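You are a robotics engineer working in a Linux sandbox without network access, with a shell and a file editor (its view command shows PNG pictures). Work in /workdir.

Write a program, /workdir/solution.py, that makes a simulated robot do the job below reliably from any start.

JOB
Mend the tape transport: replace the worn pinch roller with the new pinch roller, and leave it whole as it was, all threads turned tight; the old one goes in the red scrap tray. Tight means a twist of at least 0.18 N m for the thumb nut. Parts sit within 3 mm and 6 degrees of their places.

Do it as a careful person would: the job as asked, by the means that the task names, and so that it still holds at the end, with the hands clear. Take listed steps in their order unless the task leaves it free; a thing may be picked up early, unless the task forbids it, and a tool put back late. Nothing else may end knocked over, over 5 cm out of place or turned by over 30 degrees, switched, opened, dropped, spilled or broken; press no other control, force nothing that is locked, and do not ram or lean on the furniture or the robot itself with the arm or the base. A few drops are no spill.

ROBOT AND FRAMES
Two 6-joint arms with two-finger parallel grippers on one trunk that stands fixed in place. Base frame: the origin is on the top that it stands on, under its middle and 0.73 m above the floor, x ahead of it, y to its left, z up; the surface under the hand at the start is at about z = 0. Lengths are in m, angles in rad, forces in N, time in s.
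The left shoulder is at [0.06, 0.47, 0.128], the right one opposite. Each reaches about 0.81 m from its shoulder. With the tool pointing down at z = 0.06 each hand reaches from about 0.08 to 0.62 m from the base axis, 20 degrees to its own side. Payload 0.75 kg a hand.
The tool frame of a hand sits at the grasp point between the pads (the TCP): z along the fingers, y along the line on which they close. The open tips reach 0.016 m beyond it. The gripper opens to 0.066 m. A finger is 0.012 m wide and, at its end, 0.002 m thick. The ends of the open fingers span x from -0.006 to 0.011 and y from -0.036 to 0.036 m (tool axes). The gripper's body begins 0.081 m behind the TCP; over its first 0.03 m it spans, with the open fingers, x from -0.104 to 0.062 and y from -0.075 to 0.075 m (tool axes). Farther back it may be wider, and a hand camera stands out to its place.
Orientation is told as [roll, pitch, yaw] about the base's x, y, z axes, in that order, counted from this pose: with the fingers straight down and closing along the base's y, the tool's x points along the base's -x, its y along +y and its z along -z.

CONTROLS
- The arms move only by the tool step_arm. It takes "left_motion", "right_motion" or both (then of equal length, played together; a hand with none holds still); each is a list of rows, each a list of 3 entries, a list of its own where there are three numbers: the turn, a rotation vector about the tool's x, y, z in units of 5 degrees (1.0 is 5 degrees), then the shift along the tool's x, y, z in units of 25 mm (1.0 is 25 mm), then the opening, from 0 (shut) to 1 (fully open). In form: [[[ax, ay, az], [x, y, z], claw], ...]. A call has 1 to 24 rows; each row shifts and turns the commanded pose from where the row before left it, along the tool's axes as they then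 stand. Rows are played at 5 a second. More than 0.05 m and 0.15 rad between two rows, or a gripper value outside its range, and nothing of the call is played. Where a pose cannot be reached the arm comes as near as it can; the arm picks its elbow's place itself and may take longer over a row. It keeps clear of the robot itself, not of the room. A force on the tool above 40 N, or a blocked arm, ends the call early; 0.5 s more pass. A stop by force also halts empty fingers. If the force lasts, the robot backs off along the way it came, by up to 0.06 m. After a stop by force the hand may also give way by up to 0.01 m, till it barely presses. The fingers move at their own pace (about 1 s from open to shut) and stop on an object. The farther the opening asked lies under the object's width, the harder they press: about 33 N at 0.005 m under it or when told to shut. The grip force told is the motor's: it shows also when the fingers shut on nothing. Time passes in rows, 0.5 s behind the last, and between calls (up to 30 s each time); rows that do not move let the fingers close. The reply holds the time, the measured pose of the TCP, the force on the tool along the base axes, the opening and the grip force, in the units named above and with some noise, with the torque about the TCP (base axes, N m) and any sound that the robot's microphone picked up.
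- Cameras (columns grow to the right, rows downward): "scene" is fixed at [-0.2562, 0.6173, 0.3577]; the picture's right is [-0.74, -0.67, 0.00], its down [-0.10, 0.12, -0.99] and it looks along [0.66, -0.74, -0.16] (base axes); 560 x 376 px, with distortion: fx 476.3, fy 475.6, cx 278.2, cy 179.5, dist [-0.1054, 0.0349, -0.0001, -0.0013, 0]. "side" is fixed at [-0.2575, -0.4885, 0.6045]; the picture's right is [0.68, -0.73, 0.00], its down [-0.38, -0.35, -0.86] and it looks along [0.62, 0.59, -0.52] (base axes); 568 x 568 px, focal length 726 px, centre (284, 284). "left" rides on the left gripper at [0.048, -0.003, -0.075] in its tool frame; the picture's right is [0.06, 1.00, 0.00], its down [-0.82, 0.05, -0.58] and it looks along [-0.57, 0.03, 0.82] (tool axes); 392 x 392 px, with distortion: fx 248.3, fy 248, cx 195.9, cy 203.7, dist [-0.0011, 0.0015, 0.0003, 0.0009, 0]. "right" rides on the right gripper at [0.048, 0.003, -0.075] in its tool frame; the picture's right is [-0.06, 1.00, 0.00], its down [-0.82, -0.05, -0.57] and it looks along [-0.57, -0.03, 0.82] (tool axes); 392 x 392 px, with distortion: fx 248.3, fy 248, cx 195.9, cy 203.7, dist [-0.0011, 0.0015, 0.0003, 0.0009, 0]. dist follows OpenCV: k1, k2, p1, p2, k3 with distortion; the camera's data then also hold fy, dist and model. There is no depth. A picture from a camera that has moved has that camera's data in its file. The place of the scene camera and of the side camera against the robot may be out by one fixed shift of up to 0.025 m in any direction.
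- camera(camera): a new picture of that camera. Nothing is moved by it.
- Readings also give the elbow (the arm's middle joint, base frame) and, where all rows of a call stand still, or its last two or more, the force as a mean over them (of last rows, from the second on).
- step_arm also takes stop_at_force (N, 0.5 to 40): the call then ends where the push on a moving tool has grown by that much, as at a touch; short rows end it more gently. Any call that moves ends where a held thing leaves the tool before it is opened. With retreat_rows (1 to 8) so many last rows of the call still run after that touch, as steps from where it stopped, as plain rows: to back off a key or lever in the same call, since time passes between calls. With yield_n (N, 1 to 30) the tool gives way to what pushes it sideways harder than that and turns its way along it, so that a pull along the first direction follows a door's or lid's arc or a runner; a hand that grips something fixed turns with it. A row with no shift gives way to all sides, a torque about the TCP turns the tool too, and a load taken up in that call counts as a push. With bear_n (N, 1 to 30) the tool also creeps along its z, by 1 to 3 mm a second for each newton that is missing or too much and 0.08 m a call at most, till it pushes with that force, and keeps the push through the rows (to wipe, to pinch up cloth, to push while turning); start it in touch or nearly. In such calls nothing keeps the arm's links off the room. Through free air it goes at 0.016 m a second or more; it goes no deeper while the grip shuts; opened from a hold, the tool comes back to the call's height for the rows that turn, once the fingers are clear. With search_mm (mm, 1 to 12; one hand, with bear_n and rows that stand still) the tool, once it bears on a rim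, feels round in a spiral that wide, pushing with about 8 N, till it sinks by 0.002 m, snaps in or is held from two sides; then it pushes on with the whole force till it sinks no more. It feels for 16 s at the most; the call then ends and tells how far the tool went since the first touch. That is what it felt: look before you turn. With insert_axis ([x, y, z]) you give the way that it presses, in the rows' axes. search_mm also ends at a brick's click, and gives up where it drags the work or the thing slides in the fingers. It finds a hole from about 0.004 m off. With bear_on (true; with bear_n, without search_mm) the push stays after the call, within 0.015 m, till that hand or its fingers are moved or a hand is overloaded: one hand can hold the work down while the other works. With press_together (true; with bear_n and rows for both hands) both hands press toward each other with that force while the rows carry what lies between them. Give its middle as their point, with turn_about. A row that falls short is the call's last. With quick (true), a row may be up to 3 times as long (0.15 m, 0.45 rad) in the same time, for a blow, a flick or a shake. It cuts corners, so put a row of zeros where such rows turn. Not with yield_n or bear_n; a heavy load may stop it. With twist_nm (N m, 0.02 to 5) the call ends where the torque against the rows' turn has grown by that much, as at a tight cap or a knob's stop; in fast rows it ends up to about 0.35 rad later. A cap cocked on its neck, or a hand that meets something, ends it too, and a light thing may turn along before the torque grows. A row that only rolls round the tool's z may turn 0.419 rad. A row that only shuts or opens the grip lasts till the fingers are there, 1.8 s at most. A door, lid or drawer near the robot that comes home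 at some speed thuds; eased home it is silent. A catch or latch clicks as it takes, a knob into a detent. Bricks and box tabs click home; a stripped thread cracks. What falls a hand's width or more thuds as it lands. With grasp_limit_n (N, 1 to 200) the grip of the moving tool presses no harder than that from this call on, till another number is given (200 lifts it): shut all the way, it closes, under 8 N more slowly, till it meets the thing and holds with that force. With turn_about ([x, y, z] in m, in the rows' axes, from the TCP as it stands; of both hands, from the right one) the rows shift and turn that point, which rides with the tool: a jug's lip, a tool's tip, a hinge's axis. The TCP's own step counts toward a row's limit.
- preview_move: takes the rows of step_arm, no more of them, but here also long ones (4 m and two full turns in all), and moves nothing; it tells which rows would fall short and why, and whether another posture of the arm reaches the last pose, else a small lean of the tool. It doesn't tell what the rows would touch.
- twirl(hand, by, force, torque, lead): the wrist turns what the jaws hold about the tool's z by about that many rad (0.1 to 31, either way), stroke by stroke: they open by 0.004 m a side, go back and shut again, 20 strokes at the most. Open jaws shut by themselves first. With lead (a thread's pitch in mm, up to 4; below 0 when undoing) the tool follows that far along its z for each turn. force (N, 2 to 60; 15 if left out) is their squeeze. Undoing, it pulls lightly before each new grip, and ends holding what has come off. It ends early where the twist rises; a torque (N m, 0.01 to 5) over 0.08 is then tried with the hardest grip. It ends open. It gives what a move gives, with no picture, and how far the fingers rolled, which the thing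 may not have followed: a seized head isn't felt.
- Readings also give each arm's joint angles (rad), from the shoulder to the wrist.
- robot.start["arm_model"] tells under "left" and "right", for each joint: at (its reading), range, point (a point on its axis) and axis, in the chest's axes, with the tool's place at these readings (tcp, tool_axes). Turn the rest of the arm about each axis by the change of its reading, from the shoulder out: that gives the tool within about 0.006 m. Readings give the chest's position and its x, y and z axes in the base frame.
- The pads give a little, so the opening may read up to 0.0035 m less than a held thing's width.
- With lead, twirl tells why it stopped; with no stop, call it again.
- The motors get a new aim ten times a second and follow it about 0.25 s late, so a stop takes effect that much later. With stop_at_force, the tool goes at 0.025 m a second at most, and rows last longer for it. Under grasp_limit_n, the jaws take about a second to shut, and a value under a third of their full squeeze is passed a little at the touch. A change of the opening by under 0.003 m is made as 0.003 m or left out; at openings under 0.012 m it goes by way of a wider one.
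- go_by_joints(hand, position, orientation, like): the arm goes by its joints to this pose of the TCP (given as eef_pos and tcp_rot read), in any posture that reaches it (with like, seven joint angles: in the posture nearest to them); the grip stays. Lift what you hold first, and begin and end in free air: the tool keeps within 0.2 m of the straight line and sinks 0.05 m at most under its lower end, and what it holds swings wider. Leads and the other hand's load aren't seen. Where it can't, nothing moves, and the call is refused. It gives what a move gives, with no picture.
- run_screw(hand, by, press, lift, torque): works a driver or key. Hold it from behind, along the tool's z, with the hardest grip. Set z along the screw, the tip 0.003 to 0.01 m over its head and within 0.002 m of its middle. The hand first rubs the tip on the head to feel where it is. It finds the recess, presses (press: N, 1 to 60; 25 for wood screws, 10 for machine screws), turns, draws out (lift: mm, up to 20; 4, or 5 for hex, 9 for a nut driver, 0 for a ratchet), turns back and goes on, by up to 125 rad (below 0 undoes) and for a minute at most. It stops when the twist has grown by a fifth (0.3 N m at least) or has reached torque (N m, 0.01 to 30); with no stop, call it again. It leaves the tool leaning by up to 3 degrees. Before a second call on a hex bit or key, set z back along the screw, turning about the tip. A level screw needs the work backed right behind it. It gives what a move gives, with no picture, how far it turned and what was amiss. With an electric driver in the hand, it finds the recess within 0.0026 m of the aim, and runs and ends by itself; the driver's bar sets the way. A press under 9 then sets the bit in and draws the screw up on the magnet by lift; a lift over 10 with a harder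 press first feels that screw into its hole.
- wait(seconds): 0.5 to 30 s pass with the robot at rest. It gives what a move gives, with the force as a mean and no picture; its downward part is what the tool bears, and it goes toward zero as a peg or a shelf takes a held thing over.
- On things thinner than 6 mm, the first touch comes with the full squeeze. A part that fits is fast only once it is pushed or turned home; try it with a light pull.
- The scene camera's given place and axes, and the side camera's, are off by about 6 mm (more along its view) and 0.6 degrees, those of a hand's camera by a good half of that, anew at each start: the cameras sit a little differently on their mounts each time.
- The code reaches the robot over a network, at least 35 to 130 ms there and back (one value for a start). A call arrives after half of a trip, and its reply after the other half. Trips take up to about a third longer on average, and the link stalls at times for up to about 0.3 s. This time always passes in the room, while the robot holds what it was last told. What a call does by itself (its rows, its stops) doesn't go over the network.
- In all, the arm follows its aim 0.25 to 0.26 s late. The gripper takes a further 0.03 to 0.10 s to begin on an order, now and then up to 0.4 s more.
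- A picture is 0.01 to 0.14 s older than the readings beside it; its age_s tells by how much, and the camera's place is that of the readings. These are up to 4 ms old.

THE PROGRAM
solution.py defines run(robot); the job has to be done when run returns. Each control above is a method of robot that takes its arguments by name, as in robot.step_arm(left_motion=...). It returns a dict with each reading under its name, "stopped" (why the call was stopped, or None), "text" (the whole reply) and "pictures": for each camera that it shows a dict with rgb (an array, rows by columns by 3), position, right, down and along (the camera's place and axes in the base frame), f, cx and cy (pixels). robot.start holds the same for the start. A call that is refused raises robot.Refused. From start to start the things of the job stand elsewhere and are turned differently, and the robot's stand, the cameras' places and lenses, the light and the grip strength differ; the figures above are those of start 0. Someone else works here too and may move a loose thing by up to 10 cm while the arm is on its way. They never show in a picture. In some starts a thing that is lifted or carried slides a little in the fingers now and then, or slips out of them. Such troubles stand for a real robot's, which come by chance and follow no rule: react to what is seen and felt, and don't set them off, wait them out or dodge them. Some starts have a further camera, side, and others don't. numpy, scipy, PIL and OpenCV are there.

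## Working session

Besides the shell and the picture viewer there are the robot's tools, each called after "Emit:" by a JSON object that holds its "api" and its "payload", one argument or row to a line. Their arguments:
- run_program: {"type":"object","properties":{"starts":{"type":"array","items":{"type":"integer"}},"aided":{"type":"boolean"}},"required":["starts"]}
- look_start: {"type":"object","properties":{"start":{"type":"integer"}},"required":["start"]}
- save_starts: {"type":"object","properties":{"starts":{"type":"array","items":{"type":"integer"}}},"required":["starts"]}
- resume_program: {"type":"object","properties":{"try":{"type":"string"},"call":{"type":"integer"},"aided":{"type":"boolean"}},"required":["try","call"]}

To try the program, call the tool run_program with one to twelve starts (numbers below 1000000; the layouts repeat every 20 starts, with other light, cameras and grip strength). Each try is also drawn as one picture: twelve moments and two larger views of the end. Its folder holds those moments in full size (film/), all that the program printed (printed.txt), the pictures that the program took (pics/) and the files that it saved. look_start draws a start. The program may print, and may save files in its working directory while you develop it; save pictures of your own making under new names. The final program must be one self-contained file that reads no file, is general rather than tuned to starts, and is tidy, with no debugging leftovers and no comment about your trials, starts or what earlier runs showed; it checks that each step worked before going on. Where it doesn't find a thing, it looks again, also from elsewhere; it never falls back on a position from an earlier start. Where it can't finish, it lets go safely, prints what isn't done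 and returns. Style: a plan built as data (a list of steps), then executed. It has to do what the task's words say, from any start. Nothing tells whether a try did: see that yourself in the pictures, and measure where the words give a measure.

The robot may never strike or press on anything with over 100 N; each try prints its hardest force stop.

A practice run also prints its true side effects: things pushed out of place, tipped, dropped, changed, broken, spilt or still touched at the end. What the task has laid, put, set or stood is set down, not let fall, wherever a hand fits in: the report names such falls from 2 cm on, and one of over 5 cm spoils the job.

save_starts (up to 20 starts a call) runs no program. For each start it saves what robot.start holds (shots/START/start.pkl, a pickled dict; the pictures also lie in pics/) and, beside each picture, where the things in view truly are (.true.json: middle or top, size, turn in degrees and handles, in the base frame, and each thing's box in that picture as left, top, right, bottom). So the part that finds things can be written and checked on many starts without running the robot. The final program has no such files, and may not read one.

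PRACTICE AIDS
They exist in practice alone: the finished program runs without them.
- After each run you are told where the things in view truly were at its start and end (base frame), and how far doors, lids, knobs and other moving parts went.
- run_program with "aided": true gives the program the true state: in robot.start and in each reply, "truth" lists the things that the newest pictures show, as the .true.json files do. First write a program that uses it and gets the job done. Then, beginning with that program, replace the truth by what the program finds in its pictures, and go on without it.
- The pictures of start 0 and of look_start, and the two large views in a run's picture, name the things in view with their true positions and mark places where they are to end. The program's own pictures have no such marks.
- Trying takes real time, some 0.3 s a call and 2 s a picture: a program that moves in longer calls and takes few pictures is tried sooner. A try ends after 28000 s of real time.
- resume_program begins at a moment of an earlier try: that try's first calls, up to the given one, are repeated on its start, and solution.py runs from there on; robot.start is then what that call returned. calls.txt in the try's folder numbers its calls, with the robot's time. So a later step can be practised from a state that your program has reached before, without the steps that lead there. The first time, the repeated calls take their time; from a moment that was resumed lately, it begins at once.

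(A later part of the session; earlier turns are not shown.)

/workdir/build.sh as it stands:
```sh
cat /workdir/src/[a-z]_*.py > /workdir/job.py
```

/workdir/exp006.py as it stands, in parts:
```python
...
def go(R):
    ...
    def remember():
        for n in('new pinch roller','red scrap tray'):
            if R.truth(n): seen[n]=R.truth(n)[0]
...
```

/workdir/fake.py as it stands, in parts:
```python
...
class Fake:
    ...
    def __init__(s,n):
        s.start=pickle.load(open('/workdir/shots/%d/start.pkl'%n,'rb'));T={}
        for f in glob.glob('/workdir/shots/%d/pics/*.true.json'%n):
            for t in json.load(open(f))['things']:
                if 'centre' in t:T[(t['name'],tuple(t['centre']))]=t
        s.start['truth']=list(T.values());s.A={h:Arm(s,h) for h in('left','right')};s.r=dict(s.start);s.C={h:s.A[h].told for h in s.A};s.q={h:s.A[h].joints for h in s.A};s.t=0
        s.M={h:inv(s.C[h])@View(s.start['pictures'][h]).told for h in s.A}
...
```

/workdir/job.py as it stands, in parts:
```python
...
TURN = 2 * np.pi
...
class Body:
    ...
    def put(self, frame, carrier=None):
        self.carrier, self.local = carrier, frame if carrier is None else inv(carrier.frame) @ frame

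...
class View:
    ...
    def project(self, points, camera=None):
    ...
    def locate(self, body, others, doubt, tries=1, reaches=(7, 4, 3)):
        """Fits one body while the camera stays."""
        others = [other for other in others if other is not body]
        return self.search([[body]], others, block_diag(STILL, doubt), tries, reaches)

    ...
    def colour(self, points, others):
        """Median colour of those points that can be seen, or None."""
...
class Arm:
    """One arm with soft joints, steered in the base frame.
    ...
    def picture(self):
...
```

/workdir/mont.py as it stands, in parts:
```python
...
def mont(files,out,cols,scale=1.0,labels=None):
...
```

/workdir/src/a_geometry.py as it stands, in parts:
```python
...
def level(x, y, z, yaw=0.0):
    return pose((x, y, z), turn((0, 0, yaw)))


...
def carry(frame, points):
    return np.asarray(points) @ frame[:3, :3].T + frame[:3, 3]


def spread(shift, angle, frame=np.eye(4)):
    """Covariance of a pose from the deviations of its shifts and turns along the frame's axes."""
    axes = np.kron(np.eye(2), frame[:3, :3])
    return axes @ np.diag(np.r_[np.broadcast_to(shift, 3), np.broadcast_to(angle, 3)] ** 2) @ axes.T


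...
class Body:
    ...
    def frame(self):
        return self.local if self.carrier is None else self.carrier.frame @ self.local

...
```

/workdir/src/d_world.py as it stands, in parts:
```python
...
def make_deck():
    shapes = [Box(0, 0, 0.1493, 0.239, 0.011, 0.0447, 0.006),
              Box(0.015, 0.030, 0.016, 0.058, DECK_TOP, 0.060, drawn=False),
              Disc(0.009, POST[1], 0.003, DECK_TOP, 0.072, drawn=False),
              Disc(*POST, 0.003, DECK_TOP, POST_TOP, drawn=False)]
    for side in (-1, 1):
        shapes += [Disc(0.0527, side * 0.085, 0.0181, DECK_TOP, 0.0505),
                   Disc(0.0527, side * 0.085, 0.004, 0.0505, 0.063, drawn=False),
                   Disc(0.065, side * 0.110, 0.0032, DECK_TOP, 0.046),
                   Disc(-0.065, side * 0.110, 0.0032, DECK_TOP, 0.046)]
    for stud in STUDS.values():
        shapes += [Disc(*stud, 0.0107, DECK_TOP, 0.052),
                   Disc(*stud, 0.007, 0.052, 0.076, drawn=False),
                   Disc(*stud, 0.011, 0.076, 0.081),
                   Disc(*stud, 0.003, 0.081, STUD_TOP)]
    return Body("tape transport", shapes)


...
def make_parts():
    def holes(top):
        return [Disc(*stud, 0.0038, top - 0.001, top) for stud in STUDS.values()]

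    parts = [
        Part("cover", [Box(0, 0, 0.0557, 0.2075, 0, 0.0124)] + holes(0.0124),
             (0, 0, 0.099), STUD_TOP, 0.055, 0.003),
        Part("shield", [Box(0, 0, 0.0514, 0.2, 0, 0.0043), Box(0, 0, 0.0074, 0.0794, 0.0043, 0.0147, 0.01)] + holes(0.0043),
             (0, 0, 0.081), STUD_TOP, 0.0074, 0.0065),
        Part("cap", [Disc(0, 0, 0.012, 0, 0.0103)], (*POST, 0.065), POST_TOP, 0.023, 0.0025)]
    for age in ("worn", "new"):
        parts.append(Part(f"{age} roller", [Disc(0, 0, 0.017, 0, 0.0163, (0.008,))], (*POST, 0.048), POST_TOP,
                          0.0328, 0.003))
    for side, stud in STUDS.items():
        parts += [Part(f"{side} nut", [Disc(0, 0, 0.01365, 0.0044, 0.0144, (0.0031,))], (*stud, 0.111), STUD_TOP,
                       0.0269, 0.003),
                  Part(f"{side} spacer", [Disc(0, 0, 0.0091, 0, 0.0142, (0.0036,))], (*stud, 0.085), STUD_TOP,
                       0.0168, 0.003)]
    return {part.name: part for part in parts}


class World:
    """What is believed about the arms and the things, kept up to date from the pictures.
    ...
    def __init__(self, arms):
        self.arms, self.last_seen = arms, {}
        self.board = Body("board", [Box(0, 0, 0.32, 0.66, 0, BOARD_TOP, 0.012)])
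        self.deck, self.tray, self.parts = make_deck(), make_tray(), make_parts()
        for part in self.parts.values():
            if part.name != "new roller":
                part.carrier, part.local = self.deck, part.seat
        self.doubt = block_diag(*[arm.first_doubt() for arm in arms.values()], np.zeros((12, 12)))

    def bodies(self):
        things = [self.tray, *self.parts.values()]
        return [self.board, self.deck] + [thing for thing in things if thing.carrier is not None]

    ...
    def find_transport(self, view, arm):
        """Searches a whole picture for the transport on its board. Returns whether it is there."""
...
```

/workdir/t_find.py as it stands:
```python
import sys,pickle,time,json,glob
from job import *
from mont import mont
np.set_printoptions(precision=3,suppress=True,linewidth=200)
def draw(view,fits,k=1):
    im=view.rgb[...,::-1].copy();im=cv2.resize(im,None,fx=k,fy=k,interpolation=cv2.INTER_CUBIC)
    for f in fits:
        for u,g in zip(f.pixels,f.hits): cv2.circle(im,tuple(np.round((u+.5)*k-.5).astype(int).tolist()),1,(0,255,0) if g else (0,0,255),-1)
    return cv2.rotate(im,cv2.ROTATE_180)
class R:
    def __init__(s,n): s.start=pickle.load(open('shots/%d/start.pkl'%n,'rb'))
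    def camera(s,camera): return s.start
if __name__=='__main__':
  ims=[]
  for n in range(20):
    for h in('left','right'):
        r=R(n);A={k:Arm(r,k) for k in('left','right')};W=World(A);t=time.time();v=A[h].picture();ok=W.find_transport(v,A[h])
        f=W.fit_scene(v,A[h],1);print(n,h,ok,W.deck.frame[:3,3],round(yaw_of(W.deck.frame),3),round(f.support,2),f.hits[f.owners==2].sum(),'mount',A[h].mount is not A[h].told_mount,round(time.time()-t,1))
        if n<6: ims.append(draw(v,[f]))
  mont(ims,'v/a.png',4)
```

View /workdir/v/a.png

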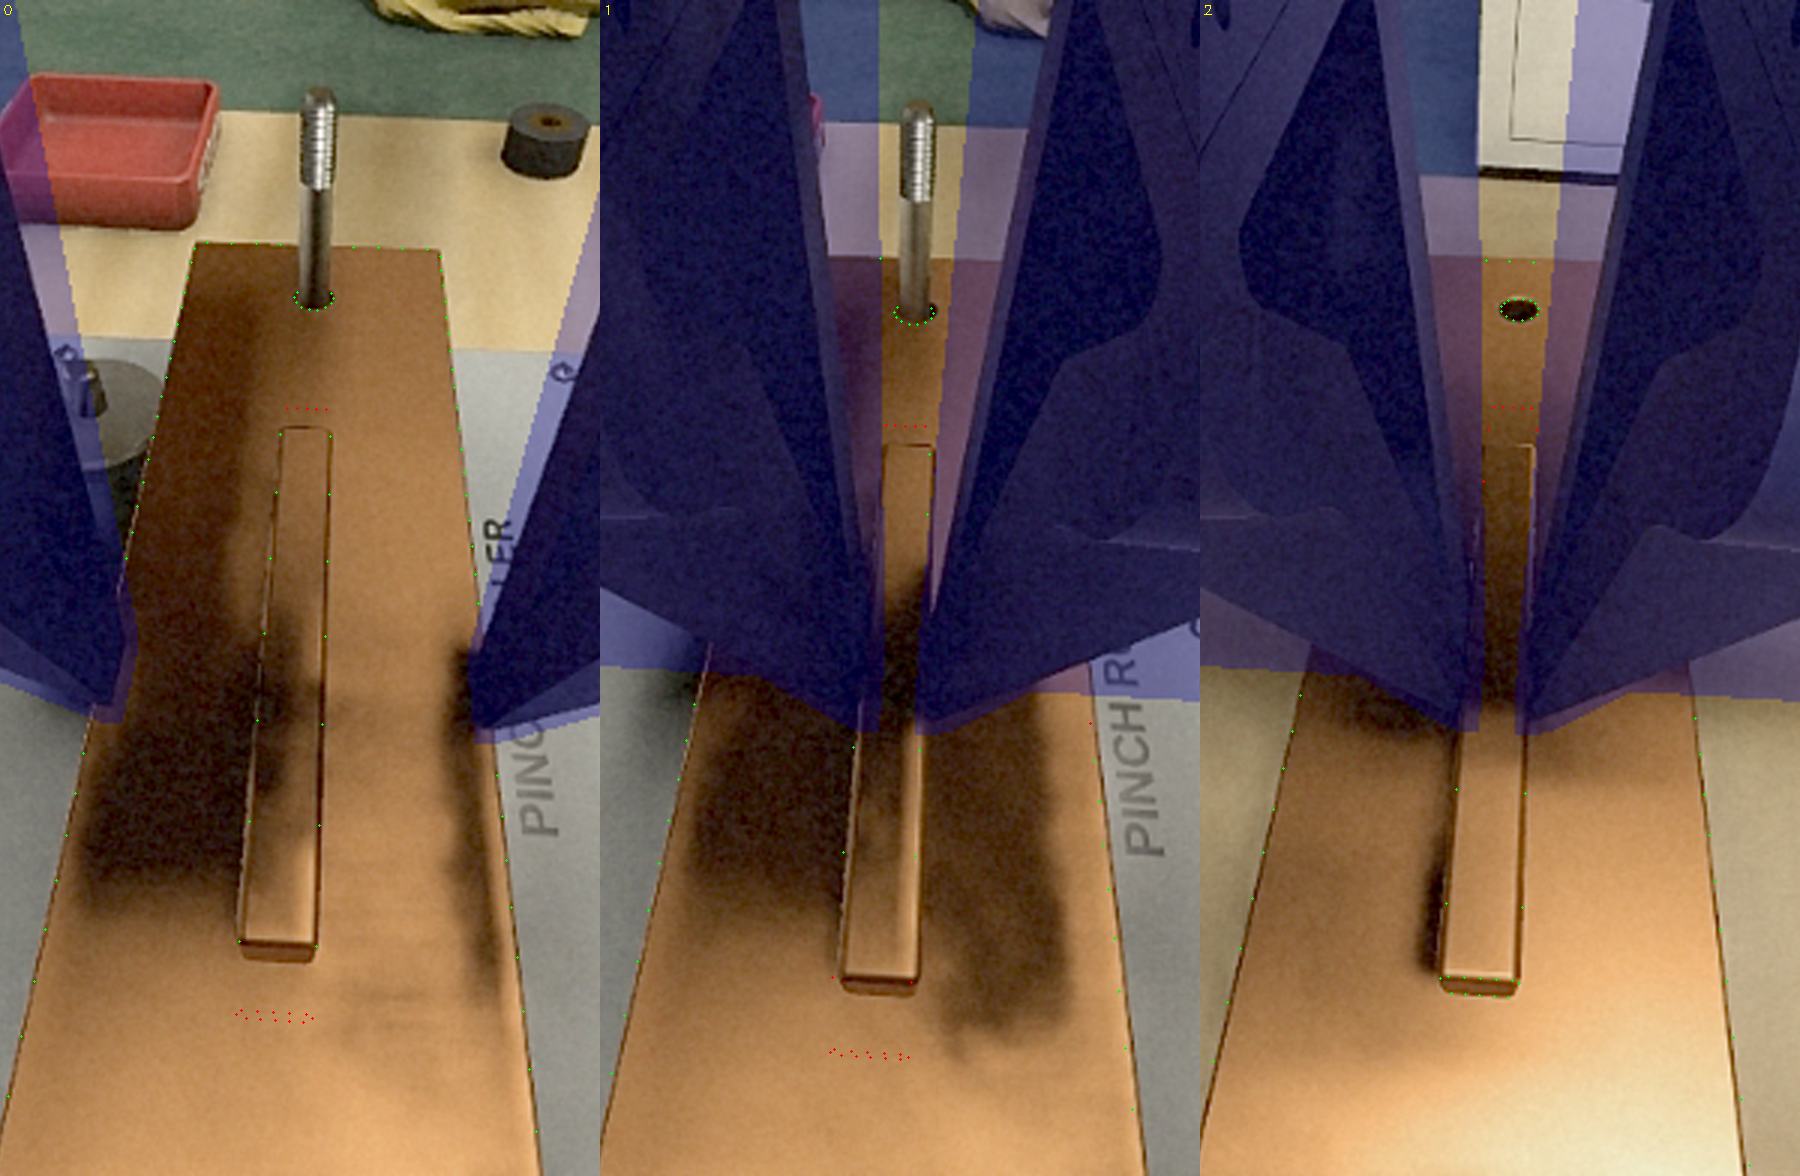

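```bash
cd /workdir; cat > ed.py <<'E'
def edit(p,*pairs):
    p='/workdir/src/'+p if '/' not in p else p
    s=open(p).read()
    for a,b in pairs:
        assert s.count(a)==1,(s.count(a),a)
        s=s.replace(a,b)
    open(p,'w').write(s)
def cut(p,a,b,new):
    p='/workdir/src/'+p;s=open(p).read();i=s.index(a);j=s.index(b,i+1) if b else len(s)
    open(p,'w').write(s[:i]+new+s[j:])
E
python3 - <<'E'
from ed import *
edit('d_world.py',('0.0074, 0.0794','0.0074, 0.0695'))
E
sh build.sh; python3 t_hand.py 0 | grep shield
cat > /tmp/t.py <<'E'
import sys;sys.path.insert(0,'/workdir')
from t_find import *
ims=[]
for n in range(20):
    r=R(n);A={k:Arm(r,k) for k in('left','right')};W=World(A);v=A['right'].picture()
    if not W.find_transport(v,A['right']): continue
    T={t['name']:t for f in glob.glob('shots/%d/pics/*.true.json'%n) for t in json.load(open(f))['things']};Y=T['tape transport']['centre'][1]
    g=np.array([(x,y,.0092) for x in np.linspace(-.15,.15,30) for y in np.linspace(-.32,.32,60)]);bc=v.colour(carry(W.board.frame,g),W.bodies()[1:]);o=''
    for name,b,h in(('new pinch roller',W.parts['new roller'],.008),('red scrap tray',W.tray,.011)):
        if name not in T: continue
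        c=np.array(T[name]['centre'])-(.335,Y,h);b.put(W.board.frame@level(*c,np.radians(T[name]['yaw'])),W.board)
        f=v.locate(b,W.bodies(),spread((.003,.003,.001),(.01,.01,.03)),5)
        if len(f.hits)<20: continue
        pts=np.array([(r*np.cos(a),r*np.sin(a),b.height) for r in np.array([.6,.8])*min(b.radius,.03) for a in np.arange(16)*TURN/16])
        col=v.colour(carry(f.frames[1],pts),[])
        if col is None: continue
        rel=np.log((col+3)/(bc+3));o+=' | %s %.2f n%d d%s col %.2f %.2f %.2f'%(name[:3],f.support,len(f.hits),np.round((f.frames[1]-b.frame)[:3,3]*1e3,1),rel[1],rel[0]-rel[1],rel[2]-rel[1])
        u=391-v.project(f.frames[1][:3,3]);im=draw(v,[f],4);im=cv2.getRectSubPix(im,(320,320),tuple(u*4));ims.append(im)
    print(n,o)
mont(ims[:15],'v/a.png',5)
E
python3 /tmp/t.py
```

```text
182 shield around    sup 1.00 n 99 tool [ 2.4  0.6 20.7] tilt 1 | seat [0.  0.  0.2] yaw -2 | col -0.72 0.34 -0.34
188 shield gripped   sup 0.98 n 53 tool [ 5.5  0.3 21. ] tilt 8 | seat [-0.4 -0.1  0.3] yaw -2 | col -1.10 0.39 -0.52
190 shield lifted    sup 0.98 n 59 tool [ 4.8  0.  20.7] tilt 17 | seat [-0.1 -0.6 46.2] yaw -11 | col -0.94 0.36 -0.42
192 shield low       sup 0.97 n 58 tool [ 5.4  0.  20.2] tilt 19 | seat  yaw 1555 | col -0.35 0.35 -0.30
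196 shield parked    sup 1.00 n 82 tool [ 6.1 -2.  70.8] tilt 7 | seat  yaw 1553 | col -0.51 0.32 -0.27
0  | new 0.96 n96 d[ 0.6 -0.1  0.1] col -1.33 -0.04 0.13 | red 0.89 n141 d[3.4 0.8 0.3] col -0.81 0.74 0.23
1  | new 0.99 n88 d[ 0.5 -0.1 -0.1] col -0.64 -0.07 0.19 | red 0.80 n96 d[-0.3  2.3 -0.7] col -0.82 0.76 0.24
2  | new 0.91 n96 d[ 0.4  0.1 -0.3] col -1.15 -0.01 0.02 | red 0.80 n109 d[-1.1  0.5 -1.1] col -0.85 0.78 0.24
3  | new 0.93 n96 d[ 0.6 -0.1 -0.1] col -1.23 -0.04 0.11 | red 0.72 n115 d[-0.   0.3 -1.2] col -0.81 0.76 0.24
4  | new 1.00 n53 d[ 0.  -0.1 -0.2] col -1.02 -0.03 0.15 | red 0.86 n98 d[ 1.9 -0.2 -2.6] col -0.98 0.77 0.22
6  | new 1.00 n92 d[0.1 0.4 0.2] col -1.11 -0.04 0.10 | red 0.93 n116 d[ 1.7  0.7 -1.2] col -0.84 0.78 0.24
7  | red 0.85 n88 d[ 1.9 -1.  -2.3] col -1.10 0.79 0.24
8  | new 0.93 n94 d[-0.1  0.7 -0. ] col -0.74 -0.10 0.08 | red 0.83 n141 d[ 3.9  0.8 -0. ] col -0.83 0.78 0.23
9  | new 0.99 n72 d[ 0.4 -0.2  0.2] col -1.29 -0.03 0.02 | red 0.90 n134 d[ 3.3 -0.1  0. ] col -0.83 0.80 0.23
10  | new 0.83 n78 d[-0.3  1.3 -0. ] col -0.48 -0.07 0.23 | red 0.81 n110 d[1.8 0.2 0.1] col -0.84 0.77 0.23
12  | new 1.00 n48 d[ 0.2 -0.  -0.2] col -0.88 -0.09 0.19 | red 0.91 n92 d[ 1.3  0.5 -0.9] col -0.83 0.75 0.25
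13  | red 0.89 n141 d[ 0.4  1.  -1. ] col -0.96 0.68 0.26
14  | new 0.97 n75 d[-0.5  0.   0.3] col -0.81 -0.04 0.08 | red 0.89 n99 d[ 1.7 -0.3 -2.4] col -0.93 0.76 0.24
15  | new 1.00 n94 d[0.3 0.  0.1] col -1.06 -0.07 0.02 | red 0.81 n91 d[ 1.2 -1.1 -1. ] col -0.82 0.74 0.25
16  | new 1.00 n68 d[ 0.4 -0.3  0.2] col -0.78 -0.04 0.11 | red 0.86 n141 d[ 0.6 -1.1 -1.9] col -1.16 0.86 0.22
17  | new 1.00 n92 d[0.4 0.1 0.1] col -1.06 -0.07 0.11 | red 0.86 n96 d[ 1.5  2.3 -1.1] col -0.77 0.76 0.25
18  | red 0.85 n141 d[ 0.4 -0.5 -1.9] col -1.00 0.75 0.22
19  | red 0.82 n128 d[3.2 0.4 0. ] col -0.80 0.77 0.26
```

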